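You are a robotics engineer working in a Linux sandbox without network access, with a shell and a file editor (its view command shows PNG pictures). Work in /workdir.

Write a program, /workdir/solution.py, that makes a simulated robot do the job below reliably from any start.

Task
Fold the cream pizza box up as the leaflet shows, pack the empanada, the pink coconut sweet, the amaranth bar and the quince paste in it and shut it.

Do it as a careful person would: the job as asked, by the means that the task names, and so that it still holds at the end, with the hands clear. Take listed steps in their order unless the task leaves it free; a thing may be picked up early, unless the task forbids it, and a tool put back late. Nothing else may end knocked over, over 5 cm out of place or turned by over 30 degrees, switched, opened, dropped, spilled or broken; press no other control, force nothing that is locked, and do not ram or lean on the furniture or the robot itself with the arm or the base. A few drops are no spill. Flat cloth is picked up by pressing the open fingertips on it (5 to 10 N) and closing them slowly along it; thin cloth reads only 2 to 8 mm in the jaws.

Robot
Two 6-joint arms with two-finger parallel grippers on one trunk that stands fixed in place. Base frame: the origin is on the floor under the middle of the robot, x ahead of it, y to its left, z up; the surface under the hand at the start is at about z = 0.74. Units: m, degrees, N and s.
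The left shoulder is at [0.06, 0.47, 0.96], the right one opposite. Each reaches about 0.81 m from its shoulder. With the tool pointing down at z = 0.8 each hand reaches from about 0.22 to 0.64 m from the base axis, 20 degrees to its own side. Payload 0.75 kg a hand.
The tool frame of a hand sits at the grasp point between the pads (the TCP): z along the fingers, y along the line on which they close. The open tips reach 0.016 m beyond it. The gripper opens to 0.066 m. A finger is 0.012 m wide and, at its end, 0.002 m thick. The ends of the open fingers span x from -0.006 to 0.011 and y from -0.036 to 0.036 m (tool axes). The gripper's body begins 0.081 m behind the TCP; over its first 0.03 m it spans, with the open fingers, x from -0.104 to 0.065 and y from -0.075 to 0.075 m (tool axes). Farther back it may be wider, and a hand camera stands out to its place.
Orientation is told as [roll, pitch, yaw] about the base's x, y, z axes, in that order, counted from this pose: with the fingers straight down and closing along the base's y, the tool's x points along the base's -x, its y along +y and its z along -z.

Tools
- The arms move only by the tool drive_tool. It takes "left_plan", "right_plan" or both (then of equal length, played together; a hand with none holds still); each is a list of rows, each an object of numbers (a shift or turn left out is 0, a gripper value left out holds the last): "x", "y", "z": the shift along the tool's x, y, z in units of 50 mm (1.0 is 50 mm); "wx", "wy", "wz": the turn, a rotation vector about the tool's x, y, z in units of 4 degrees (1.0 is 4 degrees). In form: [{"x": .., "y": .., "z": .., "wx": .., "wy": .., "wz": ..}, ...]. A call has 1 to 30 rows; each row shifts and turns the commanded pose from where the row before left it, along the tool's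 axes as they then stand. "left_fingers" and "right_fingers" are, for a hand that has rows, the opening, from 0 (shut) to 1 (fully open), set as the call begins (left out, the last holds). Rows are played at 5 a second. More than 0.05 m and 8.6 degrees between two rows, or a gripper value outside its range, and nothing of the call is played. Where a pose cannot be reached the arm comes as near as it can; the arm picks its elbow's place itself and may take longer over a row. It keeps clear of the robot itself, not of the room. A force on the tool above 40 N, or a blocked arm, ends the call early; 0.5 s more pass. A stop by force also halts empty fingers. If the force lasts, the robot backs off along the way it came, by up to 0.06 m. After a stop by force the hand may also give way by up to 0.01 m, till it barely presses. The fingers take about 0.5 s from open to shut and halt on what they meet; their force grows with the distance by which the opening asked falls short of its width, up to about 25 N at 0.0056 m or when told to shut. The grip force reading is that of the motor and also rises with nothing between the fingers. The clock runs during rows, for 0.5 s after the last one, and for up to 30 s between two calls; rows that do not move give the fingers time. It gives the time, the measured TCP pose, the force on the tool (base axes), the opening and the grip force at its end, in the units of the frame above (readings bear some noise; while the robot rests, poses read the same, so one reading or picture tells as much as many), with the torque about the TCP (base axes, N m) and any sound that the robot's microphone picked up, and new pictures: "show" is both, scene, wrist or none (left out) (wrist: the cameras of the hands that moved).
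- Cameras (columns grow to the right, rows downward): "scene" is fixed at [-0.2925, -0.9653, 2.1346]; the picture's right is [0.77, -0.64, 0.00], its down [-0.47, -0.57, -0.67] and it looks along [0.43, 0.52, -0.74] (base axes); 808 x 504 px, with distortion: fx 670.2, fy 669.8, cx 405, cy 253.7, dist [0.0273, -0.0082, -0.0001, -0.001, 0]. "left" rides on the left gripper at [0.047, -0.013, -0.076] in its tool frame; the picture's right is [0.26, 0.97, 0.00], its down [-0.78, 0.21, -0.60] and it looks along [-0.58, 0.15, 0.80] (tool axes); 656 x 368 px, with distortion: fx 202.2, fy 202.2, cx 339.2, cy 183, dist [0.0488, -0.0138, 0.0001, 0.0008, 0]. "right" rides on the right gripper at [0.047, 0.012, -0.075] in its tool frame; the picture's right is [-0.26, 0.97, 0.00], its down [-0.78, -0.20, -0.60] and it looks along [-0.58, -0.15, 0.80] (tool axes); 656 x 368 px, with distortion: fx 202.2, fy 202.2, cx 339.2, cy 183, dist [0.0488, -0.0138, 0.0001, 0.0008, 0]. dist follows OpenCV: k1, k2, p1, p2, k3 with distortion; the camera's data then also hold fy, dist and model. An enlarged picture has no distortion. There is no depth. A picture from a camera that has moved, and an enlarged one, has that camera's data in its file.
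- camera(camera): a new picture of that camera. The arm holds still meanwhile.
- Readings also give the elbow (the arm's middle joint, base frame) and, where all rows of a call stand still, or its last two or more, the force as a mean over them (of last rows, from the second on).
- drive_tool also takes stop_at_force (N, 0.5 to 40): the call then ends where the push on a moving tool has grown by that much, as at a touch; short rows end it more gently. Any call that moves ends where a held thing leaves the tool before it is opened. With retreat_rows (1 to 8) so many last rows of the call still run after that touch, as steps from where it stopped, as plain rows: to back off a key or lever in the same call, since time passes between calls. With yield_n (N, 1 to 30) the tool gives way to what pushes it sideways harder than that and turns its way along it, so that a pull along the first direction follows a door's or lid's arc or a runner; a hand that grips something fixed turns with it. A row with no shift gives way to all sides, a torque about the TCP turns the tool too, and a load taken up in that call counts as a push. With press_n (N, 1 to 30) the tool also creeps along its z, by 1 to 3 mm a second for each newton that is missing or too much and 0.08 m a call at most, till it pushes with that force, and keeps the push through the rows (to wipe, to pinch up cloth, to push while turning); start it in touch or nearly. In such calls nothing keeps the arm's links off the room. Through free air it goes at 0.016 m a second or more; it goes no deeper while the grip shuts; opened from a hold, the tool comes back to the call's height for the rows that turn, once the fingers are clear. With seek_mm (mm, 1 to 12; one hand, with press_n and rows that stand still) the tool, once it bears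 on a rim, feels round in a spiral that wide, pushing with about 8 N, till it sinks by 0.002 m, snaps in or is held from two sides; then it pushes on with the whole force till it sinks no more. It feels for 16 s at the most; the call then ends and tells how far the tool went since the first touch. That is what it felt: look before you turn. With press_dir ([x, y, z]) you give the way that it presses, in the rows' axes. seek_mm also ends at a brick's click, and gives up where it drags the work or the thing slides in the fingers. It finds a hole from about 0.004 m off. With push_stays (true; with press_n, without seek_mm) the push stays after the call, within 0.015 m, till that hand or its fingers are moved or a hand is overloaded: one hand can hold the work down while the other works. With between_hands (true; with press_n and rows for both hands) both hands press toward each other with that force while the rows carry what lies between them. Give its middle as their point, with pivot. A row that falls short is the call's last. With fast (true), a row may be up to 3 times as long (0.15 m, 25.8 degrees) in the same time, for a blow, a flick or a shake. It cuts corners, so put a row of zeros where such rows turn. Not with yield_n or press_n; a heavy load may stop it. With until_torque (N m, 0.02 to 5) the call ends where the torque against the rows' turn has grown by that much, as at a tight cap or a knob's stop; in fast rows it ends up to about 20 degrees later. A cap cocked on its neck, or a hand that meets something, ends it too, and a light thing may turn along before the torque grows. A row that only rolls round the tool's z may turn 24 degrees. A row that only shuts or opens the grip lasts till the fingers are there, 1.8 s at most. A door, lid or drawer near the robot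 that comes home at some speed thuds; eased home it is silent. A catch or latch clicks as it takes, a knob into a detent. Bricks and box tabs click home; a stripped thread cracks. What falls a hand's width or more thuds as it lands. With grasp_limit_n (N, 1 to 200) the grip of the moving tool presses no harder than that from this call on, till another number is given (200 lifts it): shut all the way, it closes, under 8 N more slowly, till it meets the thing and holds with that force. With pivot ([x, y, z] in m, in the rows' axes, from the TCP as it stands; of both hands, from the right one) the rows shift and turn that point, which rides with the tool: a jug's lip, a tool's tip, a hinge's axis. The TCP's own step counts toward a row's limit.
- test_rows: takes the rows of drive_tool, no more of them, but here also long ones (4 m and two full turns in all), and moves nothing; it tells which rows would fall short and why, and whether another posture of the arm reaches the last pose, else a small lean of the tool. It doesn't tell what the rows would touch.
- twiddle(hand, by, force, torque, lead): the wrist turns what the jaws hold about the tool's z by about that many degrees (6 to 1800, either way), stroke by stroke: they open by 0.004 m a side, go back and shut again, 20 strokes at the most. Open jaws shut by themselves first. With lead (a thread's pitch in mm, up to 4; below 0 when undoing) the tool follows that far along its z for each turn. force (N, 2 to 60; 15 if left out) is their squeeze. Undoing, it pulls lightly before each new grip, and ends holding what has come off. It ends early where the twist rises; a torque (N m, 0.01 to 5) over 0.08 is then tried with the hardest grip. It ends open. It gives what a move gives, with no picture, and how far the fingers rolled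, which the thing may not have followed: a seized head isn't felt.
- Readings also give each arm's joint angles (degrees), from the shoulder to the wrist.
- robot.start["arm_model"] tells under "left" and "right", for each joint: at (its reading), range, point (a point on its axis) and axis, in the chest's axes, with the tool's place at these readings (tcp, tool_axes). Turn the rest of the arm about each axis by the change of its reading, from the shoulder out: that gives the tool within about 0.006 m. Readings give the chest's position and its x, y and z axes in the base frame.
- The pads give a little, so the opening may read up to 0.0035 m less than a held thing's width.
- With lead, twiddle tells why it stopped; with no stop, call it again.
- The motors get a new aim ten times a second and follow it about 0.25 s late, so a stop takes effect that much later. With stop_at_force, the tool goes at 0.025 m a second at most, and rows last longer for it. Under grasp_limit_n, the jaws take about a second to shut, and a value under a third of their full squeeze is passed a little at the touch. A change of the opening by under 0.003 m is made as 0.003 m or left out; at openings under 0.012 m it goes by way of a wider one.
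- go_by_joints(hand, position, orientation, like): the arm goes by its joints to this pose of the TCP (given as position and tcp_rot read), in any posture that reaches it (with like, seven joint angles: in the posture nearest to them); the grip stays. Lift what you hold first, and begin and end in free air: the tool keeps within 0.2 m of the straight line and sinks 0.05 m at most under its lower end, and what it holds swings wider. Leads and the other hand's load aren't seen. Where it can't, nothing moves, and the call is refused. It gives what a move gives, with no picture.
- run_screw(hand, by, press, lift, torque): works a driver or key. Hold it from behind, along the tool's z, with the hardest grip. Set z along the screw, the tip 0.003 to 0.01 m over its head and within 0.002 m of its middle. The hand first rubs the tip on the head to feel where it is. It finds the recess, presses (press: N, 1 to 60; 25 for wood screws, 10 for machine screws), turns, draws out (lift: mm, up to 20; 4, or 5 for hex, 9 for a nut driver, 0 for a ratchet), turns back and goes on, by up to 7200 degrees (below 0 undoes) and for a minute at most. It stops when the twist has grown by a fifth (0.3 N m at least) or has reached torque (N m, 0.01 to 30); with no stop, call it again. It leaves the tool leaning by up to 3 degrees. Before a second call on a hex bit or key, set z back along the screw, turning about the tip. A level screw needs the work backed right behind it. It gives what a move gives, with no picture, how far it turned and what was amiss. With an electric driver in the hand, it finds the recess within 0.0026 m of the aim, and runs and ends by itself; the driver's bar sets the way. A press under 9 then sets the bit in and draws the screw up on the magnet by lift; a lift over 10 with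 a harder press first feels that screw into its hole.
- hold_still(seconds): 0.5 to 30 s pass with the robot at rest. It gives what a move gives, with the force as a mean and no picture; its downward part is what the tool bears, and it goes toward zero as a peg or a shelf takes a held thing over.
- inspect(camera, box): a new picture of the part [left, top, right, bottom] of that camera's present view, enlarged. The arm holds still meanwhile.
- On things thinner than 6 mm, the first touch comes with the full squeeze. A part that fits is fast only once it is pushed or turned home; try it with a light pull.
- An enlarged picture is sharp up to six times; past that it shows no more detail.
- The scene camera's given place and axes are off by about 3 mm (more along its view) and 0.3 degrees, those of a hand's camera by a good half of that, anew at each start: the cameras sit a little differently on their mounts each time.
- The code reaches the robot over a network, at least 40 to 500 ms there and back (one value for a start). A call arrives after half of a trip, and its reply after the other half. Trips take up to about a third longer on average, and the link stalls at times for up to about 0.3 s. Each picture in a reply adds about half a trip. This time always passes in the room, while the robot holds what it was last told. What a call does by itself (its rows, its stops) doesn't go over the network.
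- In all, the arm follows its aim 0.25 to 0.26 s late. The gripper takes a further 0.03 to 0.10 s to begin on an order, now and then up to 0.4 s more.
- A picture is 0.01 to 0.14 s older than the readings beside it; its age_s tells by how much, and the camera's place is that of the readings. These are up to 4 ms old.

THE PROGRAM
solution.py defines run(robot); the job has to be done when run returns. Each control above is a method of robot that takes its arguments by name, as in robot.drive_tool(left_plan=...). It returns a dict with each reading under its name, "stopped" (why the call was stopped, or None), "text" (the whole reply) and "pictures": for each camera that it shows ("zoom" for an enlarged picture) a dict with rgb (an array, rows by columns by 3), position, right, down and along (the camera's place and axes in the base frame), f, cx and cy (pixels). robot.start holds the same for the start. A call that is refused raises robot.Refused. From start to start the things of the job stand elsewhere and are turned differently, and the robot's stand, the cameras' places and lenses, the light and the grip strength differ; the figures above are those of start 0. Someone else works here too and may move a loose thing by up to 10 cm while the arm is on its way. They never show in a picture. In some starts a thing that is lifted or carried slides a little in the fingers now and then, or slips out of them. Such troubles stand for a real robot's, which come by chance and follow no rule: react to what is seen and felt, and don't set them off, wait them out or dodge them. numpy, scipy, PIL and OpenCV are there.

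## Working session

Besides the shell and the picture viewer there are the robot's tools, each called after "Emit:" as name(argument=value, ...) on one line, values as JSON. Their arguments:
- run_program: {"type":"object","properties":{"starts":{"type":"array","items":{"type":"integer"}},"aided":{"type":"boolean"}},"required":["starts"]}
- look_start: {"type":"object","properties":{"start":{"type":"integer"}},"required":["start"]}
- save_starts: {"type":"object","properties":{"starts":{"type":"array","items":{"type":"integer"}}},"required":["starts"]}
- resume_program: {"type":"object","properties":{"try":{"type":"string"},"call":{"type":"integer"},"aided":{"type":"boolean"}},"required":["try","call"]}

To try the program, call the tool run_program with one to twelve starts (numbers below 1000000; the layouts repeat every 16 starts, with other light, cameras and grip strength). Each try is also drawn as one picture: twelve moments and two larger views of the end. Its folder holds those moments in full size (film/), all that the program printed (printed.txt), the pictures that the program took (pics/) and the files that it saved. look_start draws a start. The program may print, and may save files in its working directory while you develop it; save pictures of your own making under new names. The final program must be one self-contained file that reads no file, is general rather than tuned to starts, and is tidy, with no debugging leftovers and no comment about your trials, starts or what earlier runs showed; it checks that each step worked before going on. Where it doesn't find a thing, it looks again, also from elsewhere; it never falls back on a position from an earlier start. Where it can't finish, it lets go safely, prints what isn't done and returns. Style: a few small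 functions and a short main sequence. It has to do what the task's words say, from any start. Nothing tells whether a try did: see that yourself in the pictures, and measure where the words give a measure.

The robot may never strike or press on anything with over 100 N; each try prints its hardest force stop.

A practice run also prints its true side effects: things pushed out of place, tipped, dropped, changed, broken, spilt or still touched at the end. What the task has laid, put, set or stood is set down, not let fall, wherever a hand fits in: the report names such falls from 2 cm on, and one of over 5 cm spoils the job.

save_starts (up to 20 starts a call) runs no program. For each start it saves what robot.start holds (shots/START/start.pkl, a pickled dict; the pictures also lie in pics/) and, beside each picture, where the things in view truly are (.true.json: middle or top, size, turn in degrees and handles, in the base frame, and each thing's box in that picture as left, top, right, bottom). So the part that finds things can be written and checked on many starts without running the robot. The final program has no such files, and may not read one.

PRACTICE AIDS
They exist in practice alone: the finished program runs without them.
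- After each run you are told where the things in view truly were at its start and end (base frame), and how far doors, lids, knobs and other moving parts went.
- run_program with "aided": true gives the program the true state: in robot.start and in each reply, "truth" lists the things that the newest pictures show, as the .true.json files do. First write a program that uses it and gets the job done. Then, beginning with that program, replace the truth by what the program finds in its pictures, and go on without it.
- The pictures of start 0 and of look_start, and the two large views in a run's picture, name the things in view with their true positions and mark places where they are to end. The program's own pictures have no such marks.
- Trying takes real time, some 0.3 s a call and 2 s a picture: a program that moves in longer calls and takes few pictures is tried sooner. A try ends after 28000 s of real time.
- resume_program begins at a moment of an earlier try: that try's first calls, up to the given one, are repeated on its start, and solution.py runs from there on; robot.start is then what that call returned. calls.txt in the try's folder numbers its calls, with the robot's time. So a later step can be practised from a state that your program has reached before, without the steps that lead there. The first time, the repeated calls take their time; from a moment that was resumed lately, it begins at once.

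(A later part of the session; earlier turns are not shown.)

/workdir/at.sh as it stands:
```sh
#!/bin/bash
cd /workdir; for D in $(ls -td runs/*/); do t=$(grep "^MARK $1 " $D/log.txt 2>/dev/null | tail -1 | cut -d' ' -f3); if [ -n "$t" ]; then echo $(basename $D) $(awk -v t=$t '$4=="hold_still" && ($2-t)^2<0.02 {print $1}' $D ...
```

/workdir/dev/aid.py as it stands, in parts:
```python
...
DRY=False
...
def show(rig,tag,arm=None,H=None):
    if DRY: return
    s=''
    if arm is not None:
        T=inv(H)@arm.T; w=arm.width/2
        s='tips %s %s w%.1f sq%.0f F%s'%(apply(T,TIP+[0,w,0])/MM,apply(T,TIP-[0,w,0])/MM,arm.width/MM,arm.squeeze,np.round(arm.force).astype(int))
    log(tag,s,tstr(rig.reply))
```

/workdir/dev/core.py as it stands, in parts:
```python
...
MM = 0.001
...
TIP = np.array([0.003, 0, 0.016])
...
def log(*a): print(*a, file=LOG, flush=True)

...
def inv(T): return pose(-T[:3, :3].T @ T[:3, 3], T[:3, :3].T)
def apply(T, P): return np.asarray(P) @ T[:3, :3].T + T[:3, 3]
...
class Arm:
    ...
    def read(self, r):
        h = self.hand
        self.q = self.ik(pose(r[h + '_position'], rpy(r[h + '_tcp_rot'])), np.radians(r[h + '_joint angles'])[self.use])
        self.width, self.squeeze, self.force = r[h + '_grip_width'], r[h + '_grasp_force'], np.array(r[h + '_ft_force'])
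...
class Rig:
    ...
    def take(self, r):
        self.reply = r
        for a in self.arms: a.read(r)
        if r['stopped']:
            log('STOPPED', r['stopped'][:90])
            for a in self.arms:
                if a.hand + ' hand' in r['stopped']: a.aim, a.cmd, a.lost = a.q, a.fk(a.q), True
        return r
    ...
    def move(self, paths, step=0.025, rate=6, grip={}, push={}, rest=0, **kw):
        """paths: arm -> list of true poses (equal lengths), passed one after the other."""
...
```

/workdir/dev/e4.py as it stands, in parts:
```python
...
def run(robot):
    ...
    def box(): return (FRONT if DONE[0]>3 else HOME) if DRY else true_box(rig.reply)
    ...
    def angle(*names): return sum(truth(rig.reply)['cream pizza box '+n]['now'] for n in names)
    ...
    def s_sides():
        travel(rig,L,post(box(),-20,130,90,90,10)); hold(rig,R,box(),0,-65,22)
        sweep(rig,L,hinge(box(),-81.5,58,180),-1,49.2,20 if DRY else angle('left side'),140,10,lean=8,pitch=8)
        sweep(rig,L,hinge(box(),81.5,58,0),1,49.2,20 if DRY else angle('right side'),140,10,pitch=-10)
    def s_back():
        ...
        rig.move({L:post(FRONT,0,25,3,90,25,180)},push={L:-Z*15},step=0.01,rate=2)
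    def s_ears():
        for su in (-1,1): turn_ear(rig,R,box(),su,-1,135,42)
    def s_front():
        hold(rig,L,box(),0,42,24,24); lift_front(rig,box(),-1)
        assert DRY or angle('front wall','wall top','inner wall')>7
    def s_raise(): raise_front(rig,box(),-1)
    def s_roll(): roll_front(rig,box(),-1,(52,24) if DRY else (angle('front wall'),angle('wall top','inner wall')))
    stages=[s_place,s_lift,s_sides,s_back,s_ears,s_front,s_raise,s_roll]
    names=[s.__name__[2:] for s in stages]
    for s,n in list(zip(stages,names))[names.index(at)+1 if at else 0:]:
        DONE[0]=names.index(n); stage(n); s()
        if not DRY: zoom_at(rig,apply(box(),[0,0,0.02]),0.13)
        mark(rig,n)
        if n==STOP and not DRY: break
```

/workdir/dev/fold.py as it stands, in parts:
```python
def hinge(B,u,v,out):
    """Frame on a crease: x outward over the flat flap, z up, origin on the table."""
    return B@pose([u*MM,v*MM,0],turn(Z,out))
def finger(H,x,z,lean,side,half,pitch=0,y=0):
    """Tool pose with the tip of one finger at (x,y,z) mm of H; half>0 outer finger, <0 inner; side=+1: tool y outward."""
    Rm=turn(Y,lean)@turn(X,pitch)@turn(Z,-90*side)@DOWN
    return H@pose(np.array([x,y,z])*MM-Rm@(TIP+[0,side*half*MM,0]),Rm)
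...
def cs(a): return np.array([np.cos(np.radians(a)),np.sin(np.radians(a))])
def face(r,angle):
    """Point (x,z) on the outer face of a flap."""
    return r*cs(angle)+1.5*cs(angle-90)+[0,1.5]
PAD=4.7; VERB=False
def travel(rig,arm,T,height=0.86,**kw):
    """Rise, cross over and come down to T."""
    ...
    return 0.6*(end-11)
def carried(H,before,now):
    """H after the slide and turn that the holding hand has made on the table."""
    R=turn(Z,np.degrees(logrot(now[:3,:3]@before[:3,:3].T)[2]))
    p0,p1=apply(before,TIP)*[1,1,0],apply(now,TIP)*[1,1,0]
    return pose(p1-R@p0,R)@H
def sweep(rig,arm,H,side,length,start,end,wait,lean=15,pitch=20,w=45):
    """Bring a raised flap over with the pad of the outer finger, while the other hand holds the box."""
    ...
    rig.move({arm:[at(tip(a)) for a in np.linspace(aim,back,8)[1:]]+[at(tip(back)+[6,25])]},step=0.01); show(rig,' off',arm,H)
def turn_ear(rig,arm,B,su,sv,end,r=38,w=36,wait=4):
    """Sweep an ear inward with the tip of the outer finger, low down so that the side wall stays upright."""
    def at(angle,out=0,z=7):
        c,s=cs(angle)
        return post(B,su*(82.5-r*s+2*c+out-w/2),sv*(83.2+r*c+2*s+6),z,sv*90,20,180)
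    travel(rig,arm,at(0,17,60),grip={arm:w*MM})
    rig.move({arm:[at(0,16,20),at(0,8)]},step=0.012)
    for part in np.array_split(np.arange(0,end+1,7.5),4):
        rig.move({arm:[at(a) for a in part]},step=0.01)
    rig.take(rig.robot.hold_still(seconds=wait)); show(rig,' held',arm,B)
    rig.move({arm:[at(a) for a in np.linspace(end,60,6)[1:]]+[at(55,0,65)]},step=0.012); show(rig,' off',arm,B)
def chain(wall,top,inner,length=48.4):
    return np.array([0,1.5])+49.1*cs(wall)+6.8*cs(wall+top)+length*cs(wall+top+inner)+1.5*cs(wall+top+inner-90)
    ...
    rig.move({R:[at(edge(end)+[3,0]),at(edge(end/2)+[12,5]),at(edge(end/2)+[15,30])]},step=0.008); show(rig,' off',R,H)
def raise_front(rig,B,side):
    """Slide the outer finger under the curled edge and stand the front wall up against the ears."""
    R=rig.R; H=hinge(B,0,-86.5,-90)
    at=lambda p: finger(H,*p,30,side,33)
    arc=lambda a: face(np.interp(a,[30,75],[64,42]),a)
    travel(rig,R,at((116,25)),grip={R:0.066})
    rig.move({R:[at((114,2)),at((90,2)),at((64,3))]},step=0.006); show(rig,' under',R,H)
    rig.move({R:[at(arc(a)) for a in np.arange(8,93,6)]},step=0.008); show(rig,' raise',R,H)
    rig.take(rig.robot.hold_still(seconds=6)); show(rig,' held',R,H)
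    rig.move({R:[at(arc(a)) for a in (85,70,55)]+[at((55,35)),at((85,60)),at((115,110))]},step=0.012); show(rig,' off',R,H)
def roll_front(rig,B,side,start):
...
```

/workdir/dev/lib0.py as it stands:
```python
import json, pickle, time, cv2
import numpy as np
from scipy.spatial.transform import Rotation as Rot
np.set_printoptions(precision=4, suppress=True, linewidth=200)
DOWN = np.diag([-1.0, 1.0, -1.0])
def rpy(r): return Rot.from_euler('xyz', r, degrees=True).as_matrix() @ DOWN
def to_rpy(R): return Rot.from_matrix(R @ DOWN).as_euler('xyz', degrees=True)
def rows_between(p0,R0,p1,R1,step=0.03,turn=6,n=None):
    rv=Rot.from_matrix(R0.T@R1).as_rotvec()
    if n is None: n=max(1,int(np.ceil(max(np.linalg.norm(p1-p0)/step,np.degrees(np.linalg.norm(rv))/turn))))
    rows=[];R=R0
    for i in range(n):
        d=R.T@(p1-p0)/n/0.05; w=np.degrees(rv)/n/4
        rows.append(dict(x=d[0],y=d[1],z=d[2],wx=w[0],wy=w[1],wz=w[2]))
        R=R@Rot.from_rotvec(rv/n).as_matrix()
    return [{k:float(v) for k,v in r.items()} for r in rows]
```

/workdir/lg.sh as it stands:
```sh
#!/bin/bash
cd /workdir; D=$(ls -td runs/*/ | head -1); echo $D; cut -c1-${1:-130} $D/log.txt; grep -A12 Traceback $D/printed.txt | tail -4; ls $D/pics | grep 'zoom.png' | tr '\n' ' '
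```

```bash
cd /workdir && cut -c1-170 runs/029_start1/log.txt; ls runs/029_start1; grep -n "HALF" -A6 dev/flatfit.py | head -20; sed -n '/^def roll_front/,/^def stage/p' runs/029_start1/solution.py 2>/dev/null | head -30
```

```text
== roll
 touch tips [102.1   0.    3.2] [102.1   0.    3.2] w0.0 sq16 F[-9 -8  4] box(405,71,741|-2 t0) 
 roll 0 50 tips [92.4  0.2 21. ] [92.4  0.2 21. ] w0.0 sq17 F[-2 -4 -7] box(405,71,741|-2 t0) WT6 IW39 
 roll 3 75 tips [69.9  0.2 37.7] [69.9  0.2 37.7] w0.0 sq16 F[-10 -11   4] box(405,71,741|-2 t0) FW4 WT12 IW60 
 roll 10 90 tips [53.7  1.2 45.8] [53.7  1.2 45.8] w0.0 sq16 F[-10 -14   3] box(406,71,741|-2 t0) FW12 IW75 
 roll 25 95 tips [38.2  2.8 54.7] [38.2  2.8 54.7] w0.0 sq17 F[ -6 -12   3] box(406,71,741|-2 t0) FW16 IW90 
 roll 40 98 tips [19.6  2.8 62.9] [29.   2.8 58.6] w10.4 sq1 F[ -9 -13   3] box(406,71,741|-2 t0) FW22 WT10 IW95 
 roll 55 100 tips [ 1.7  2.3 63.6] [22.5  2.3 54.2] w22.8 sq1 F[ -9 -14   3] box(406,71,741|-2 t0) IW105 
 roll 70 100 tips [-13.9   2.1  60.5] [17.4  2.2 46.2] w34.4 sq2 F[-10 -15   3] box(406,71,741|-2 t0) FL82 FR82 IW119 
 roll 82 100 tips [-27.2   2.5  57.1] [15.2  2.5 37.4] w46.8 sq1 F[ -8 -13   5] box(406,71,741|-2 t0) FW17 IW131 
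 pinch 105 tips [-33.6   0.3  48.7] [ 3.6  0.1 34.5] w39.8 sq0 F[-10 -13   2] box(406,71,741|-2 t0) FL78 FR78 FW8 WT0 IW67 
 pinch 120 tips [-32.   -0.3  39.7] [ 3.2 -0.4 29.1] w36.8 sq0 F[-11 -14   2] box(406,71,741|-2 t0) 
 pinch 135 tips [-28.7   0.2  31.6] [ 3.3  0.2 24.4] w32.8 sq0 F[-11 -14   2] box(406,71,741|-2 t0) 
 pinch 150 tips [-21.4   0.1  24.8] [ 4.1  0.1 21. ] w25.8 sq0 F[-11 -16   2] box(406,71,741|-2 t0) 
 pinch 165 tips [-15.    0.1  20. ] [ 2.8  0.  18.6] w17.8 sq0 F[-12 -17   2] box(406,71,741|-2 t0) 
 pinch 180 tips [-6.7  0.  16.3] [ 2.9 -0.  16.3] w9.6 sq0 F[-11 -18   3] box(406,71,741|-2 t0) 
 shut tips [-2.9 -0.8 16.3] [-2.9 -0.8 16.3] w0.0 sq17 F[-12 -18   2] box(406,70,741|-2 t0) 
['time: 293.3']
 open tips [-17.2  -1.   15.8] [10.8 -1.  15.9] w28.0 sq0 F[6 8 1] box(406,70,741|-2 t0) 
 off tips [-16.6  -1.1  76.5] [11.4 -1.1 76.5] w28.0 sq0 F[ 0 -1 -6] box(406,70,741|-2 t0) 
MARK roll 297.2 box(406,70,741|-2 t0) SL75 SR73 FL78 FR78 BL73 BR76 FW8 WT0 IW67 BW0 
calls.txt
film
film.png
log.txt
pics
printed.txt
solution.py
3:HALF=[(0,-190.8),(28,-190.8),(28,-193.8),(61,-193.8),(61,-190.8),(75.5,-190.8),(78.7,-142.4),(78.7,-137.5),(82.6,-137.5),(82.6,-86.5),(84.5,-83.2),(84.5,-144.2),(118.6,-144.2),(128.7,-123.5),(128.7,-83.2),(130.7,-83.2),(130.7,83.2),(128.7,83.2),(128.7,119),(118.6,138.6),(84.5,138.6),(84.5,83.2),(81.5,86.5),(81.5,135.6),(77.3,135.6),(77.3,140.2),(88,143.8),(98,152.2),(109,168),(118,186),(118,275),(77.3,291.5),(77.3,299),(72.3,299),(60.9,339.2),(0,339.2)]
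4:OUT=np.array(HALF+[(-u,v) for u,v in HALF[::-1][1:-1]])/1000
5-def campose(c):
6-    return pose(c['position'],Rot.from_matrix(np.array([c['right'],c['down'],c['along']]).T).as_matrix())
7-def project(c,T,P):
8-    d=(P-T[:3,3])@T[:3,:3]; z=np.maximum(d[...,2],1e-3); x=d[...,0]/z;y=d[...,1]/z
9-    if 'dist' in c:
10-        k1,k2,p1,p2,k3=c['dist']; r=np.minimum(x*x+y*y,4.5); g=1+k1*r+k2*r*r
def roll_front(rig,B,side,start):
    R=rig.R; H=hinge(B,0,-86.5,-90)
    at=lambda p,w,lean=25: finger(H,*p,lean,side,-w/2)
    def tip(wall,curl,s=34):
        top=np.interp(curl,[25,90,180],[3,25,90])
        if wall+curl<90: return chain(wall,top,curl-top)-[0,48.4-s]
        return chain(wall,top,curl-top,s)
    first=tip(0,start); first[1]=max(first[1],3)
    travel(rig,R,at(first+[12,25],0),grip={R:0},grasp_limit_n=200)
    rig.move({R:[at(first+[10,0],0),at(first,0)]},step=0.008); show(rig,' touch',R,H)
    for wall,curl,w in ((0,50,0),(3,75,0),(10,90,0),(25,95,0),(40,98,10),(55,100,22),(70,100,34),(82,100,46)):
        rig.move({R:at(tip(wall,curl),w)},step=0.005,grip={R:w*MM}); show(rig,' roll %d %d'%(wall,curl),R,H)
    for curl in (105,120,135,150,165,180):
        p=tip(88,curl); lean=np.interp(curl,[100,180],[22,0]); w=(3-p[0])/np.cos(np.radians(lean))
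        rig.move({R:at(p,w,lean)},step=0.004,rate=3,grip={R:(w-1)*MM}); show(rig,' pinch %d'%curl,R,H)
    rig.move({R:at(p,9.8,0)},grip={R:0},rest=4); show(rig,' shut',R,H)
    if not DRY: log([l for l in rig.reply['text'].split('\n') if not l.startswith(('left','right','chest'))])
    rig.move({R:at(p+[-9,0],28,0)},grip={R:0.028},rest=2); show(rig,' open',R,H)
    rig.move({R:at(p+[-9,60],28,0)}); show(rig,' off',R,H)
def stage(n): log('==',n)
```

```bash
cd /workdir && python3 - <<'E'
s=open('dev/fold.py').read()
i=s.index('def raise_front')
s=s[:i]+'''def curl_front(rig,B,side,start,end=145,lean=15,w=30):
    """Curl the inner wall back over the flat front wall."""
    R=rig.R; H=hinge(B,0,-86.5,-90)
    at=lambda p: finger(H,*p,lean,side,w/2)
    def tip(a):
        wall,top=np.interp(a,[50,105,125,145],[0,20,20,12]),np.interp(a,[25,60],[2,11])
        return chain(wall,top,a)-np.interp(a,[12,25,50],[9,12,9])*cs(max(wall+top+a,90-lean-PAD))
    first=tip(start); first[1]=max(first[1],2.5)
    travel(rig,R,at(first+[9,25]),grip={R:w*MM})
    rig.move({R:[at(first+[8,1]),at(first)]},step=0.006); show(rig,' touch',R,H)
    for part in np.array_split(np.arange(start+5,end+1,5),6):
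        rig.move({R:[at(tip(a)) for a in part]},step=0.008); show(rig,' curl %d %s'%(part[-1],tip(part[-1])),R,H)
    rig.take(rig.robot.hold_still(seconds=8)); show(rig,' held',R,H)
    rig.move({R:[at(tip(a)) for a in np.linspace(end,80,6)[1:]]+[at((80,60))]},step=0.01); show(rig,' off',R,H)
def lock_front(rig,B,side,start):
    R=rig.R; H=hinge(B,0,-86.5,-90); lean=30
    outer=lambda p,lean=lean: finger(H,*p,lean,side,33)
    tip=lambda a: face(56,a)-np.interp(a,[12,25,50],[7,12,9])*cs(max(a,90-lean-PAD))
    first=tip(start[0]); first[1]=max(first[1],2)
    travel(rig,R,outer(first+[22,30]),grip={R:0.066},grasp_limit_n=200)
    rig.move({R:[outer(first+[16,0]),outer(first)]},step=0.006); show(rig,' under',R,H)
    for part in np.array_split(np.arange(start[0]+4,83,4),3):
        rig.move({R:[outer(tip(a)) for a in part]},step=0.008); show(rig,' raise %d'%part[-1],R,H)
    inner=lambda p,w,lean: finger(H,*p,lean,side,-w/2)
    for wall,curl in ((82,start[1]-8),(82,start[1]+8),(82,105),(82,120),(83,135),(85,150),(87,160),(89,170),(90,180)):
        top=np.interp(curl,[60,110,150,180],[3,12,25,90])
        p=chain(wall,top,curl-top,33); lean=min(32,0.55*(270-wall-curl)); w=(face(40,wall)[0]-p[0])/np.cos(np.radians(lean))
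        r=rig.move({R:inner(p,w,lean)},step=0.004,rate=3,grip={R:(w-1)*MM}); show(rig,' pinch %d %d (%d %d)'%(wall,curl,*p),R,H)
        if r['stopped']: return
    rig.move({R:inner(p,9.8,0)},grip={R:0},rest=4); show(rig,' shut',R,H)
    if not DRY: log([l for l in rig.reply['text'].split('\\n') if not l.startswith(('left','right','chest'))])
    rig.move({R:inner(p+[-9,0],28,0)},grip={R:0.028},rest=2); show(rig,' open',R,H)
    rig.move({R:inner(p+[-9,60],28,0)}); show(rig,' off',R,H)
'''
open('dev/fold.py','w').write(s)
s=open('dev/e4.py').read()
s=s.replace("def s_raise(): raise_front(rig,box(),-1)","def s_curl(): curl_front(rig,box(),-1,24 if DRY else angle('inner wall'))")
s=s.replace("def s_roll(): roll_front(rig,box(),-1,(52,24) if DRY","def s_roll(): lock_front(rig,box(),-1,(8,75) if DRY").replace('s_raise,','s_curl,')
open('dev/e4.py','w').write(s)
E
./mk.sh core.py aid.py cal.py fold.py e4.py && python3 dry.py
```

```text
13:23:01
place      
lift       
sides      l platf=14 sweep:275<s_sides:375
back       
ears       
front      
curl       
roll       apart=30 lock_front:342<s_roll:388
```

Emit:
resume_program(try="027_start1", call=126, aided=true)

```text
start 1: the program ran to its end; ended at 330 s after 33 calls; force stops 0; side effects: sweet box is still touched; picture: runs/033_start1/film.png
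truly, at the start (base frame, m): cream pizza box middle [0.428, 0.063, 0.741], turned 1.0 degrees; empanada middle [0.444, -0.359, 0.759], turned -163.0 degrees; cream pizza box inside top [0.428, 0.065, 0.743], turned 1.0 degrees; pink coconut sweet middle [0.413, -0.279, 0.759], turned 107.0 degrees; amaranth bar middle [0.512, -0.249, 0.758], turned -167.0 degrees; quince paste middle [0.542, -0.328, 0.758], turned -159.0 degrees; cream pizza box left side middle [0.322, 0.062, 0.741], turned to 0.0 degrees (shut 90.0, open 0.0); sweets board middle [0.478, -0.303, 0.744], turned 107.0 degrees; cream pizza box left front ear middle [0.323, -0.05, 0.741], turned to -0.0 degrees (shut 90.0, open 0.0); cream pizza box front wall middle [0.429, -0.048, 0.741], turned to -0.0 degrees (shut 90.0, open 0.0); cream pizza box wall top middle [0.429, -0.076, 0.741], turned to -0.0 degrees (shut 90.0, open 0.0); cream pizza box left back ear middle [0.321, 0.173, 0.741], turned to 0.0 degrees (shut 90.0, open 0.0); cream pizza box back wall middle [0.427, 0.175, 0.741], turned to -0.0 degrees (shut 90.0, open 0.0); cream pizza box inner wall middle [0.43, -0.103, 0.741], turned to 0.0 degrees (shut 90.0, open 0.0); cream pizza box right side middle [0.534, 0.065, 0.741], turned to 0.0 degrees (shut 90.0, open 0.0); cream pizza box right front ear middle [0.535, -0.048, 0.741], turned to -0.0 degrees (shut 90.0, open 0.0)
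truly, at the end (base frame, m): cream pizza box middle [0.406, 0.07, 0.741], turned -2.0 degrees; empanada middle [0.444, -0.359, 0.759], turned -163.0 degrees; cream pizza box inside top [0.406, 0.072, 0.743], turned -2.0 degrees; pink coconut sweet middle [0.413, -0.279, 0.759], turned 107.0 degrees; amaranth bar middle [0.512, -0.249, 0.758], turned -167.0 degrees; cream pizza box inner wall middle [0.403, -0.03, 0.802], turned to 86.2 degrees (shut 90.0, open 0.0); cream pizza box wall top middle [0.403, -0.047, 0.784], turned to 1.5 degrees (shut 90.0, open 0.0); cream pizza box back wall middle [0.409, 0.182, 0.741], turned to 0.0 degrees (shut 90.0, open 0.0); cream pizza box right back ear middle [0.469, 0.159, 0.771], turned to 75.5 degrees (shut 90.0, open 0.0); cream pizza box left back ear middle [0.349, 0.163, 0.77], turned to 73.3 degrees (shut 90.0, open 0.0); cream pizza box front wall middle [0.403, -0.031, 0.761], turned to 53.3 degrees (shut 90.0, open 0.0); cream pizza box right front ear middle [0.462, -0.02, 0.772], turned to 78.6 degrees (shut 90.0, open 0.0); cream pizza box left front ear middle [0.347, -0.016, 0.77], turned to 80.5 degrees (shut 90.0, open 0.0); cream pizza box right side middle [0.493, 0.068, 0.766], turned to 77.8 degrees (shut 90.0, open 0.0); cream pizza box left side middle [0.321, 0.073, 0.766], turned to 80.5 degrees (shut 90.0, open 0.0); cream pizza box lid middle [0.412, 0.288, 0.742], turned to -0.0 degrees (shut 90.0, open 0.0)
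truly, parts that move: cream pizza box left side turns from 90 (shut) to 0 (open) degrees: 0 at the start, 0 to 82.1 on the way, 80.5 at the end; cream pizza box left front ear turns from 90 (shut) to 0 (open) degrees: -0 at the start, -0 to 111.2 on the way, 80.5 at the end; cream pizza box front wall turns from 90 (shut) to 0 (open) degrees: -0 at the start, -0 to 94.4 on the way, 53.3 at the end; cream pizza box wall top turns from 90 (shut) to 0 (open) degrees: -0 at the start, -0.5 to 13.7 on the way, 1.5 at the end; cream pizza box left back ear turns from 90 (shut) to 0 (open) degrees: 0 at the start, 0 to 73.3 on the way, 73.3 at the end; cream pizza box back wall turns from 90 (shut) to 0 (open) degrees: -0 at the start, -0 to -0 on the way, 0 at the end; cream pizza box inner wall turns from 90 (shut) to 0 (open) degrees: 0 at the start, 0 to 145.1 on the way, 86.2 at the end; cream pizza box right side turns from 90 (shut) to 0 (open) degrees: 0 at the start, 0 to 82.2 on the way, 77.8 at the end
```

```bash
cd /workdir && ./lg.sh 170
```

```text
runs/033_start1/
== curl
 touch tips [68.8  0.3 16.4] [98.2  0.3  8.7] w30.4 sq0 F[-10 -10   3] box(405,71,741|-2 t0) 
 curl 43 [84.6 29.4] tips [59.5  0.8 33.9] [89.3  0.9 26.3] w30.8 sq1 F[-1 -3 -7] box(405,71,741|-2 t0) FW3 WT5 IW35 
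 curl 63 [64.1 46.1] tips [38.9  1.5 52.3] [68.8  1.5 44.7] w30.8 sq1 F[-10 -14   3] box(405,71,741|-2 t0) FW12 WT10 IW50 
 curl 83 [44.3 52.7] tips [19.4  1.6 58.4] [49.5  1.5 50.7] w31.0 sq2 F[-10 -16   2] box(406,71,741|-2 t0) FW16 WT14 IW74 
 curl 103 [25.8 50.7] tips [ 0.6  2.3 56.9] [30.4  2.2 49.2] w30.8 sq2 F[-11 -17   2] box(406,71,741|-2 t0) FW21 IW101 
 curl 123 [17.  40.1] tips [-8.8  2.9 48.2] [21.   2.9 40.5] w30.8 sq1 F[ -9 -14   5] box(406,71,741|-2 t0) FW16 IW122 
 curl 143 [16.1 25.1] tips [-12.7   2.8  35.6] [16.7  2.8 27.6] w30.4 sq0 F[3 0 6] box(406,71,741|-2 t0) FL81 FR81 FW10 WT11 IW141 
 held tips [-11.9   2.2  33.3] [17.4  2.2 25.3] w30.4 sq0 F[ 1 -2  4] box(406,71,741|-2 t0) FW7 WT9 IW145 
 off tips [51.1 -0.1 65.7] [80.3 -0.1 58. ] w30.2 sq0 F[10 10 -4] box(406,71,741|-2 t0) FL78 FR78 FW5 WT0 IW74 
MARK curl 294.6 box(406,71,741|-2 t0) SL75 SR73 FL78 FR78 BL73 BR76 FW5 WT0 IW74 BW0 
== roll
 under tips [-2.1  1.4 34.3] [55.3  1.2  1.7] w66.0 sq0 F[-10 -12   5] box(406,70,741|-2 t0) 
 raise 33 tips [-5.2  2.  44.4] [52.7  1.6 12.7] w66.0 sq1 F[-3 -9 -7] box(406,70,741|-2 t0) FW17 
 raise 57 tips [-25.1   2.9  69. ] [32.4  2.7 36.6] w66.0 sq0 F[ -7 -12   1] box(406,70,741|-2 t0) FW52 
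 raise 81 tips [-43.9   2.4  78.7] [13.6  2.4 46.3] w66.0 sq0 F[-10 -15   2] box(406,70,741|-2 t0) FL85 FR85 FW77 
 pinch 82 65 (-19 75) tips [-16.8   0.3  70.7] [ 9.9  0.2 54.5] w31.2 sq1 F[10 12 -6] box(406,70,741|-2 t0) FL88 FR87 FW83 
 pinch 82 81 (-24 67) tips [-23.1   1.2  69.9] [ 7.9  1.2 50.6] w36.6 sq0 F[ -7 -11   6] box(406,70,741|-2 t0) IW77 
 pinch 82 105 (-26 54) tips [-31.9   1.5  71.7] [ 0.1  1.4 50.6] w38.4 sq0 F[-10 -10  17] box(406,70,741|-2 t0) SR75 FL103 FR102 FW93 IW75 
 pinch 82 120 (-25 45) tips [-32.4   1.2  62.5] [ 0.8  1.2 40.5] w39.8 sq6 F[-5 -4 14] box(406,70,741|-2 t0) FL106 FR107 IW78 
 pinch 83 135 (-22 37) tips [-31.4   1.4  60.6] [-0.1  1.5 42.1] w36.4 sq10 F[-13 -14  18] box(406,70,741|-2 t0) FL108 FR109 IW80 
 pinch 85 150 (-18 30) tips [-31.    1.6  59.1] [-0.4  1.7 47.1] w32.8 sq20 F[-17 -20  23] box(406,70,741|-2 t0) SL77 SR77 IW85 
 pinch 87 160 (-16 25) tips [-30.7   1.7  58.3] [-0.4  1.9 50.1] w31.4 sq18 F[-16 -21  24] box(406,70,741|-2 t0) 
 pinch 89 170 (-13 21) tips [-31.6   1.5  57.1] [-1.   1.8 52.2] w31.0 sq22 F[-16 -21  25] box(406,70,741|-2 t0) SR79 FL110 FR111 WT5 
 pinch 90 180 (-8 17) tips [-31.5   1.8  56.6] [-1.3  2.  54.8] w30.2 sq22 F[-18 -21  26] box(406,70,741|-2 t0) SL79 
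 shut tips [-24.7   2.4  55.6] [-0.9  2.4 54.6] w23.8 sq21 F[-15 -17  30] box(406,71,741|-2 t0) SL81 SR81 IW89 
['time: 325.7']
 open tips [-27.5   3.   54.7] [-0.1  3.2 53.4] w27.4 sq0 F[-2 -2 25] box(406,71,741|-2 t0) WT10 IW87 
 off tips [-18.1  -0.1  78.1] [ 9.7 -0.1 78.1] w27.8 sq0 F[ 2  2 -6] box(406,71,741|-2 t0) SR78 FL81 FR79 FW54 WT2 
MARK roll 329.7 box(406,70,741|-2 t0) SL80 SR78 FL80 FR79 BL73 BR76 FW53 WT2 IW86 BW0 
176_zoom.png 198_zoom.png 
```

```bash
cd /workdir && python3 - <<'E'
s=open('dev/fold.py').read()
i=s.index('def lock_front')
s=s[:i]+'''def raise_front(rig,B,side,start,end=94,lean=25):
    R=rig.R; H=hinge(B,0,-86.5,-90)
    outer=lambda p: finger(H,*p,lean,side,33)
    tip=lambda a: face(56,a)-np.interp(a,[12,25,50,80],[7,12,12,15])*cs(max(a,90-lean-PAD))
    first=tip(start); first[1]=max(first[1],2)
    travel(rig,R,outer(first+[22,30]),grip={R:0.066},grasp_limit_n=200)
    rig.move({R:[outer(first+[16,0]),outer(first)]},step=0.006); show(rig,' under',R,H)
    for part in np.array_split(np.arange(start+4,end+1,4),3):
        rig.move({R:[outer(tip(a)) for a in part]},step=0.008,push={R:-4*H[:3,0]*np.sin(np.radians(part[-1]))}); show(rig,' raise %d'%part[-1],R,H)
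    rig.take(rig.robot.hold_still(seconds=8)); show(rig,' held',R,H)
    rig.move({R:[outer(tip(a)) for a in (80,65,50)]+[outer((60,35)),outer((75,75))]},step=0.012); show(rig,' off',R,H)
def lock_front(rig,B,side,start):
    R=rig.R; H=hinge(B,0,-86.5,-90)
    inner=lambda p,w,lean: finger(H,*p,lean,side,-w/2)
    def tip(wall,curl,s=34):
        top=np.interp(curl,[60,110,150,180],[1,10,25,90])
        return chain(wall,top,curl-top,s)
    wall,curl=start
    travel(rig,R,inner(tip(wall,curl)+[6,25],60,20),grip={R:0.06},grasp_limit_n=200,height=0.87)
    rig.move({R:inner(tip(wall,curl)+[2,4],60,20)},step=0.006); show(rig,' over',R,H)
    for wall,curl,F in ((wall+6,curl+8,1),(66,100,3),(70,112,4)):
        p=tip(wall,curl); rig.move({R:inner(p,60,20)},step=0.004,push={R:-Z*F}); show(rig,' roll %d %d (%d %d)'%(wall,curl,*p),R,H)
    for wall,curl in ((72,120),(75,130),(79,140),(83,150),(86,160),(88,170),(90,180)):
        p=tip(wall,curl); lean=min(22,0.5*(270-wall-curl)); w=(face(36,wall)[0]-p[0])/np.cos(np.radians(lean))
        r=rig.move({R:inner(p,w,lean)},step=0.004,rate=3,grip={R:(w-1)*MM},push={R:-Z*4}); show(rig,' pinch %d %d (%d %d)'%(wall,curl,*p),R,H)
        if r['stopped']: return
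    rig.move({R:inner(p,9.8,0)},grip={R:0},rest=4); show(rig,' shut',R,H)
    if not DRY: log([l for l in rig.reply['text'].split('\\n') if not l.startswith(('left','right','chest'))])
    rig.move({R:inner(p+[-9,0],28,0)},grip={R:0.028},rest=2); show(rig,' open',R,H)
    rig.move({R:inner(p+[-9,60],28,0)}); show(rig,' off',R,H)
'''
open('dev/fold.py','w').write(s)
s=open('dev/e4.py').read()
s=s.replace("    def s_roll(): lock_front(rig,box(),-1,(8,75) if DRY","    def s_raise(): raise_front(rig,box(),-1,6 if DRY else angle('front wall'))\n    def s_roll(): lock_front(rig,box(),-1,(52,75) if DRY").replace('s_curl,','s_curl,s_raise,')
open('dev/e4.py','w').write(s)
E
./mk.sh core.py aid.py cal.py fold.py e4.py && python3 dry.py | tail -3; ./at.sh curl
```

```text
13:26:31
curl       
raise      
roll       apart=30 lock_front:353<s_roll:400
033_start1 139
```

Emit:
resume_program(try="033_start1", call=139, aided=true)

```text
start 1: the program ran to its end; ended at 343 s after 28 calls; force stops 0; side effects: sweet box is still touched; picture: runs/034_start1/film.png
truly, at the start (base frame, m): cream pizza box middle [0.428, 0.063, 0.741], turned 1.0 degrees; empanada middle [0.444, -0.359, 0.759], turned -163.0 degrees; cream pizza box inside top [0.428, 0.065, 0.743], turned 1.0 degrees; pink coconut sweet middle [0.413, -0.279, 0.759], turned 107.0 degrees; amaranth bar middle [0.512, -0.249, 0.758], turned -167.0 degrees; quince paste middle [0.542, -0.328, 0.758], turned -159.0 degrees; cream pizza box left side middle [0.322, 0.062, 0.741], turned to 0.0 degrees (shut 90.0, open 0.0); sweets board middle [0.478, -0.303, 0.744], turned 107.0 degrees; cream pizza box left front ear middle [0.323, -0.05, 0.741], turned to -0.0 degrees (shut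 90.0, open 0.0); cream pizza box front wall middle [0.429, -0.048, 0.741], turned to -0.0 degrees (shut 90.0, open 0.0); cream pizza box wall top middle [0.429, -0.076, 0.741], turned to -0.0 degrees (shut 90.0, open 0.0); cream pizza box left back ear middle [0.321, 0.173, 0.741], turned to 0.0 degrees (shut 90.0, open 0.0); cream pizza box back wall middle [0.427, 0.175, 0.741], turned to -0.0 degrees (shut 90.0, open 0.0); cream pizza box inner wall middle [0.43, -0.103, 0.741], turned to 0.0 degrees (shut 90.0, open 0.0); cream pizza box right side middle [0.534, 0.065, 0.741], turned to 0.0 degrees (shut 90.0, open 0.0); cream pizza box right front ear middle [0.535, -0.048, 0.741], turned to -0.0 degrees (shut 90.0, open 0.0)
truly, at the end (base frame, m): cream pizza box middle [0.407, 0.071, 0.741], turned -1.0 degrees; empanada middle [0.444, -0.359, 0.759], turned -163.0 degrees; cream pizza box inside top [0.407, 0.073, 0.743], turned -1.0 degrees; pink coconut sweet middle [0.413, -0.279, 0.759], turned 107.0 degrees; amaranth bar middle [0.512, -0.249, 0.758], turned -167.0 degrees; cream pizza box inner wall middle [0.405, -0.027, 0.802], turned to 86.3 degrees (shut 90.0, open 0.0); cream pizza box wall top middle [0.405, -0.045, 0.785], turned to 1.5 degrees (shut 90.0, open 0.0); cream pizza box back wall middle [0.409, 0.182, 0.741], turned to 0.0 degrees (shut 90.0, open 0.0); cream pizza box front wall middle [0.405, -0.029, 0.762], turned to 56.6 degrees (shut 90.0, open 0.0); cream pizza box right back ear middle [0.47, 0.16, 0.771], turned to 75.4 degrees (shut 90.0, open 0.0); cream pizza box left back ear middle [0.348, 0.163, 0.771], turned to 73.3 degrees (shut 90.0, open 0.0); cream pizza box right front ear middle [0.464, -0.019, 0.772],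 turned to 79.8 degrees (shut 90.0, open 0.0); cream pizza box left front ear middle [0.347, -0.016, 0.771], turned to 80.2 degrees (shut 90.0, open 0.0); cream pizza box right side middle [0.494, 0.069, 0.766], turned to 77.8 degrees (shut 90.0, open 0.0); cream pizza box left side middle [0.321, 0.073, 0.766], turned to 78.5 degrees (shut 90.0, open 0.0); cream pizza box lid middle [0.412, 0.288, 0.742], turned to -0.0 degrees (shut 90.0, open 0.0)
truly, parts that move: cream pizza box left side turns from 90 (shut) to 0 (open) degrees: 0 at the start, 0 to 81.3 on the way, 78.5 at the end; cream pizza box left front ear turns from 90 (shut) to 0 (open) degrees: -0 at the start, -0 to 131.7 on the way, 80.2 at the end; cream pizza box front wall turns from 90 (shut) to 0 (open) degrees: -0 at the start, -0 to 99 on the way, 56.6 at the end; cream pizza box wall top turns from 90 (shut) to 0 (open) degrees: -0 at the start, -0.8 to 13.7 on the way, 1.5 at the end; cream pizza box left back ear turns from 90 (shut) to 0 (open) degrees: 0 at the start, 0 to 73.3 on the way, 73.3 at the end; cream pizza box back wall turns from 90 (shut) to 0 (open) degrees: -0 at the start, -0 to -0 on the way, 0 at the end; cream pizza box inner wall turns from 90 (shut) to 0 (open) degrees: 0 at the start, 0 to 145.1 on the way, 86.3 at the end; cream pizza box right side turns from 90 (shut) to 0 (open) degrees: 0 at the start, 0 to 81.3 on the way, 77.8 at the end
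```

```bash
cd /workdir && ./lg.sh 170
```

```text
runs/034_start1/
== raise
 under tips [-3.6  1.7 29. ] [56.5  1.2  1.5] w66.0 sq0 F[-12 -14   6] box(406,70,741|-2 t0) 
 raise 37 tips [-6.2 -0.1 33.8] [54.5 -0.3  8.1] w66.0 sq0 F[ 1 -9 -7] box(406,70,741|-2 t0) FW12 
 raise 65 tips [-44.6  -0.9  68.5] [14.9 -0.4 39.8] w66.0 sq0 F[ -9 -13  -2] box(406,71,741|-1 t0) FL84 FR83 FW72 IW76 
 raise 93 tips [-63.    0.1  76.6] [-3.5  0.1 48. ] w66.0 sq0 F[-13 -22   1] box(407,71,741|-1 t0) FL123 FR122 FW97 IW73 
 held tips [-64.5   0.2  76.4] [-5.   0.4 47.8] w66.0 sq0 F[ -7 -14   2] box(407,71,741|-1 t0) SL69 SR71 FR128 FW99 
 off tips [ 16.   -1.3 101.2] [75.8 -1.2 73.3] w66.0 sq0 F[ 9  9 -6] box(407,71,741|-1 t0) FL78 FR78 FW51 IW71 
MARK raise 319.1 box(407,71,741|-1 t0) SL69 SR71 FL78 FR78 BL73 BR76 FW51 WT-1 IW71 BW0 
== roll
 over tips [22.8 -1.4 76.5] [79.3 -1.6 56.5] w60.0 sq0 F[ -8 -10   2] box(407,71,741|-1 t0) 
 roll 56 78 (7 73) tips [ 5.8  2.8 79.3] [62.1  2.9 58.5] w60.0 sq0 F[-10 -10   2] box(407,71,741|-1 t0) FW54 IW82 
 roll 66 100 (-10 62) tips [-12.3   1.2  68.3] [44.   1.4 47.4] w60.0 sq1 F[-10 -12   4] box(407,71,741|-1 t0) FL89 FR87 FW66 WT1 IW93 
 roll 70 112 (-16 54) tips [-20.7   1.   65.9] [35.6  1.4 44.2] w60.4 sq1 F[-8 -9  8] box(407,71,741|-1 t0) FL100 FR98 FW73 
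 pinch 72 120 (-17 49) tips [-22.3   1.7  61. ] [ 7.9  1.8 48.2] w32.8 sq3 F[ -9 -11   9] box(407,71,741|-1 t0) SL73 SR74 FL114 FR112 FW85 IW90 
 pinch 75 130 (-19 42) tips [-27.    2.   58.8] [ 3.5  2.1 45.6] w33.2 sq4 F[-9 -9 10] box(407,71,741|-1 t0) SL76 SR76 FL122 FR120 FW90 
 pinch 79 140 (-19 36) tips [-28.9   2.9  56.5] [-0.3  3.  43.7] w31.4 sq5 F[ -9 -11  14] box(407,71,741|-1 t0) SL79 SR79 FL130 FR127 FW95 
 pinch 83 150 (-17 30) tips [-29.3   3.2  56. ] [-0.8  3.3 45.3] w30.4 sq13 F[-15 -19  18] box(407,71,741|-1 t0) 
 pinch 86 160 (-16 25) tips [-29.1   3.2  55.8] [-1.2  3.4 48.7] w28.8 sq19 F[-16 -23  22] box(407,71,741|-1 t0) 
 pinch 88 170 (-13 20) tips [-29.5   3.1  55.6] [-1.8  3.3 51.4] w28.0 sq22 F[-7 -9 27] box(407,71,741|-1 t0) FL131 FR129 WT4 IW88 
 pinch 90 180 (-8 16) tips [-29.2   3.2  55.7] [-1.7  3.4 54. ] w27.6 sq22 F[-15 -21  24] box(407,71,741|-1 t0) 
 shut tips [-29.2   3.3  55.6] [-1.7  3.5 54. ] w27.6 sq22 F[-17 -24  26] box(407,71,741|-1 t0) SL81 SR81 
['time: 338.2']
 open tips [-31.1   3.9  55.4] [-1.3  4.1 53.7] w29.8 sq4 F[-6 -8 23] box(407,71,741|-1 t0) WT7 IW85 
 off tips [-17.5  -0.4  76. ] [10.9 -0.3 76.1] w28.4 sq0 F[ 1  0 -7] box(407,71,741|-1 t0) SL78 SR78 FL80 FR80 FW57 WT2 IW88 
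MARK roll 342.6 box(407,71,741|-1 t0) SL78 SR78 FL80 FR80 BL73 BR75 FW57 WT2 IW86 BW0 
189_zoom.png 208_zoom.png 
```

```bash
cd /workdir && python3 - <<'E'
s=open('dev/fold.py').read()
i=s.index('def carried'); j=s.index('def turn_ear')
s=s[:i]+'''def sweep(rig,arm,look,side,length,start,end,wait,lean=15,pitch=20,w=45):
    """Bring a raised flap over with the pad of the outer finger, while the other hand holds the box."""
    def tip(angle):
        return face(length,angle)-np.interp(angle,[12,25,50],[9,12,8])*cs(max(angle,90-lean-PAD))
    H=look()
    at=lambda p: finger(H,*p,lean,side,w/2,pitch)
    first=tip(start); first[1]=max(first[1],2.5)
    travel(rig,arm,at(first+[9,25]),grip={arm:w*MM})
    rig.move({arm:[at(first+[8,1]),at(first)]},step=0.006); show(rig,' touch',arm,H)
    for part in np.array_split(np.arange(start+5,end-14,5),2):
        rig.move({arm:[at(tip(a)) for a in part]},step=0.01); show(rig,' swept %d'%part[-1],arm,H)
    aim=part[-1]
    for _ in range(5):
        H=look()
        x,_,z=apply(inv(H)@arm.T,TIP+[0,side*arm.width/2,0])/MM
        short=end-np.degrees(np.arctan2(z-1.5,x)+1.5/np.hypot(x,z-1.5))
        if short<2: break
        aim=min(aim+0.8*short,end+25); rig.move({arm:at(tip(aim))},step=0.003); show(rig,' more %d short %d'%(aim,short),arm,H)
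    rig.take(rig.robot.hold_still(seconds=wait)); show(rig,' held',arm,H)
    back=0.55*end-5
    rig.move({arm:[at(tip(a)) for a in np.linspace(aim,back,8)[1:]]+[at(tip(back)+[6,25])]},step=0.01); show(rig,' off',arm,H)
'''+s[j:]
i=s.index('def raise_front')
s=s[:i]+'''def lock_front(rig,B,side,start):
    R=rig.R; H=hinge(B,0,-86.5,-90)
    outer=lambda p,lean,w=66: finger(H,*p,lean,side,w/2)
    tip=lambda a: face(56,a)-np.interp(a,[12,25,50,80],[7,12,12,13])*cs(max(a,55))
    first=tip(start[0]); first[1]=max(first[1],2)
    travel(rig,R,outer(first+[22,30],30),grip={R:0.066},grasp_limit_n=200)
    rig.move({R:[outer(first+[16,0],30),outer(first,30)]},step=0.006); show(rig,' under',R,H)
    for part in np.array_split(np.linspace(start[0],82,21)[1:],2):
        rig.move({R:[outer(tip(a),np.interp(a,[40,80],[30,40])) for a in part]},step=0.008,push={R:-2*H[:3,0]}); show(rig,' raise %d'%part[-1],R,H)
    off=np.zeros(2)
    for wall,curl,r,s in ((82,start[1]-3,43,38),(82,start[1]+10,43,36),(82,98,42,34),(82,110,39,34),(82,122,36,34),(83,135,32,34),(85,150,28,34),(87,160,25,34),(89,170,22,34),(90,180,18,34)):
        top=np.interp(curl,[60,110,150,180],[1,10,25,90])
        O=face(r,wall); d=chain(wall,top,curl-top,s)-O; lean=np.clip(np.degrees(np.arctan2(d[1],-d[0])),0,40); w=np.linalg.norm(d)
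        r=rig.move({R:outer(O+off,lean,w)},step=0.004,rate=3,grip={R:(w-1)*MM},push={R:-2*H[:3,0]-Z*np.interp(curl,[80,100],[0,4])}); show(rig,' pinch %d %d (%d %d) %d'%(wall,curl,*O,off[0]),R,H)
        off[0]=np.clip(off[0]+0.6*(O[0]-apply(inv(H)@R.T,TIP+[0,side*R.width/2,0])[0]/MM),-8,8)
        if r['stopped']: return
    rig.move({R:outer(O,0,9.8)},grip={R:0},rest=4); show(rig,' shut',R,H)
    if not DRY: log([l for l in rig.reply['text'].split('\\n') if not l.startswith(('left','right','chest'))])
    rig.move({R:outer(O+[9,0],0,28)},grip={R:0.028},rest=2); show(rig,' open',R,H)
    rig.move({R:outer(O+[9,60],0,28)}); show(rig,' off',R,H)
'''
open('dev/fold.py','w').write(s)
s=open('dev/e4.py').read()
s=s.replace("    def s_raise(): raise_front(rig,box(),-1,6 if DRY else angle('front wall'))\n","").replace("(52,75) if DRY","(6,75) if DRY").replace('s_curl,s_raise,','s_curl,')
s=s.replace("sweep(rig,L,hinge(box(),-81.5,58,180),-1,49.2,20 if DRY else angle('left side'),140,10","sweep(rig,L,lambda: hinge(box(),-81.5,58,180),-1,49.2,20 if DRY else angle('left side'),139,25")
s=s.replace("sweep(rig,L,hinge(box(),81.5,58,0),1,49.2,20 if DRY else angle('right side'),140,10","sweep(rig,L,lambda: hinge(box(),81.5,58,0),1,49.2,20 if DRY else angle('right side'),139,25")
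open('dev/e4.py','w').write(s)
E
./mk.sh core.py aid.py cal.py fold.py e4.py && python3 dry.py | tail -6; ./at.sh lift
```

```text
13:30:23
sides      l platf=14 sweep:270<s_sides:370
back       
ears       
front      
curl       
roll       apart=26 lock_front:336<s_roll:383
023_start1 34
```

Emit:
resume_program(try="023_start1", call=34, aided=true)

```text
start 1: the program crashed; ended at 301 s after 97 calls; force stops 1, the hardest at 40 N; side effects: sweet box is still touched; picture: runs/035_start1/film.png
truly, at the start (base frame, m): cream pizza box middle [0.428, 0.063, 0.741], turned 1.0 degrees; empanada middle [0.444, -0.359, 0.759], turned -163.0 degrees; cream pizza box inside top [0.428, 0.065, 0.743], turned 1.0 degrees; pink coconut sweet middle [0.413, -0.279, 0.759], turned 107.0 degrees; amaranth bar middle [0.512, -0.249, 0.758], turned -167.0 degrees; quince paste middle [0.542, -0.328, 0.758], turned -159.0 degrees; cream pizza box left side middle [0.322, 0.062, 0.741], turned to 0.0 degrees (shut 90.0, open 0.0); sweets board middle [0.478, -0.303, 0.744], turned 107.0 degrees; cream pizza box left front ear middle [0.323, -0.05, 0.741], turned to -0.0 degrees (shut 90.0, open 0.0); cream pizza box front wall middle [0.429, -0.048, 0.741], turned to -0.0 degrees (shut 90.0, open 0.0); cream pizza box wall top middle [0.429, -0.076, 0.741], turned to -0.0 degrees (shut 90.0, open 0.0); cream pizza box left back ear middle [0.321, 0.173, 0.741], turned to 0.0 degrees (shut 90.0, open 0.0); cream pizza box back wall middle [0.427, 0.175, 0.741], turned to -0.0 degrees (shut 90.0, open 0.0); cream pizza box inner wall middle [0.43, -0.103, 0.741], turned to 0.0 degrees (shut 90.0, open 0.0); cream pizza box right side middle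 [0.534, 0.065, 0.741], turned to 0.0 degrees (shut 90.0, open 0.0); cream pizza box right front ear middle [0.535, -0.048, 0.741], turned to -0.0 degrees (shut 90.0, open 0.0)
truly, at the end (base frame, m): cream pizza box middle [0.402, 0.087, 0.741], turned -2.0 degrees; empanada middle [0.444, -0.359, 0.759], turned -163.0 degrees; cream pizza box inside top [0.403, 0.088, 0.743], turned -2.0 degrees; pink coconut sweet middle [0.413, -0.279, 0.759], turned 107.0 degrees; amaranth bar middle [0.512, -0.249, 0.758], turned -167.0 degrees; quince paste middle [0.542, -0.328, 0.758], turned -159.0 degrees; cream pizza box back wall middle [0.406, 0.198, 0.741], turned to 0.0 degrees (shut 90.0, open 0.0); cream pizza box right back ear middle [0.468, 0.178, 0.771], turned to 67.9 degrees (shut 90.0, open 0.0); cream pizza box inner wall middle [0.397, -0.08, 0.743], turned to -1.0 degrees (shut 90.0, open 0.0); cream pizza box right side middle [0.49, 0.084, 0.766], turned to 76.7 degrees (shut 90.0, open 0.0); cream pizza box left back ear middle [0.344, 0.179, 0.771], turned to 75.3 degrees (shut 90.0, open 0.0); cream pizza box left side middle [0.315, 0.09, 0.766], turned to 76.8 degrees (shut 90.0, open 0.0); cream pizza box wall top middle [0.398, -0.052, 0.742], turned to 2.9 degrees (shut 90.0, open 0.0); cream pizza box front wall middle [0.399, -0.024, 0.741], turned to -0.0 degrees (shut 90.0, open 0.0); cream pizza box right front ear middle [0.488, -0.028, 0.765], turned to -4.2 degrees (shut 90.0, open 0.0); cream pizza box left front ear middle [0.34, 0.0, 0.772], turned to 79.1 degrees (shut 90.0, open 0.0)
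truly, parts that move: cream pizza box left side turns from 90 (shut) to 0 (open) degrees: 0 at the start, 0 to 141.4 on the way, 76.8 at the end; cream pizza box left front ear turns from 90 (shut) to 0 (open) degrees: -0 at the start, -18.3 to 138.2 on the way, 79.1 at the end; cream pizza box front wall turns from 90 (shut) to 0 (open) degrees: -0 at the start, -0 to 4.3 on the way, -0 at the end; cream pizza box wall top turns from 90 (shut) to 0 (open) degrees: -0 at the start, -0 to 18.4 on the way, 2.9 at the end; cream pizza box left back ear turns from 90 (shut) to 0 (open) degrees: 0 at the start, -14.3 to 132.1 on the way, 75.3 at the end; cream pizza box back wall turns from 90 (shut) to 0 (open) degrees: -0 at the start, -0.8 to 0.9 on the way, 0 at the end; cream pizza box inner wall turns from 90 (shut) to 0 (open) degrees: 0 at the start, -1 to 13.7 on the way, -1 at the end; cream pizza box right side turns from 90 (shut) to 0 (open) degrees: 0 at the start, 0 to 138.8 on the way, 76.7 at the end
Traceback (most recent call last):
  File "solution.py", line 387, in run
    DONE[0]=names.index(n); stage(n); s()
                                      ~^^
  File "solution.py", line 381, in s_front
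    assert DRY or angle('front wall','wall top','inner wall')>7
           ^^^^^^^^^^^^^^^^^^^^^^^^^^^^^^^^^^^^^^^^^^^^^^^^^^^^
AssertionError
```

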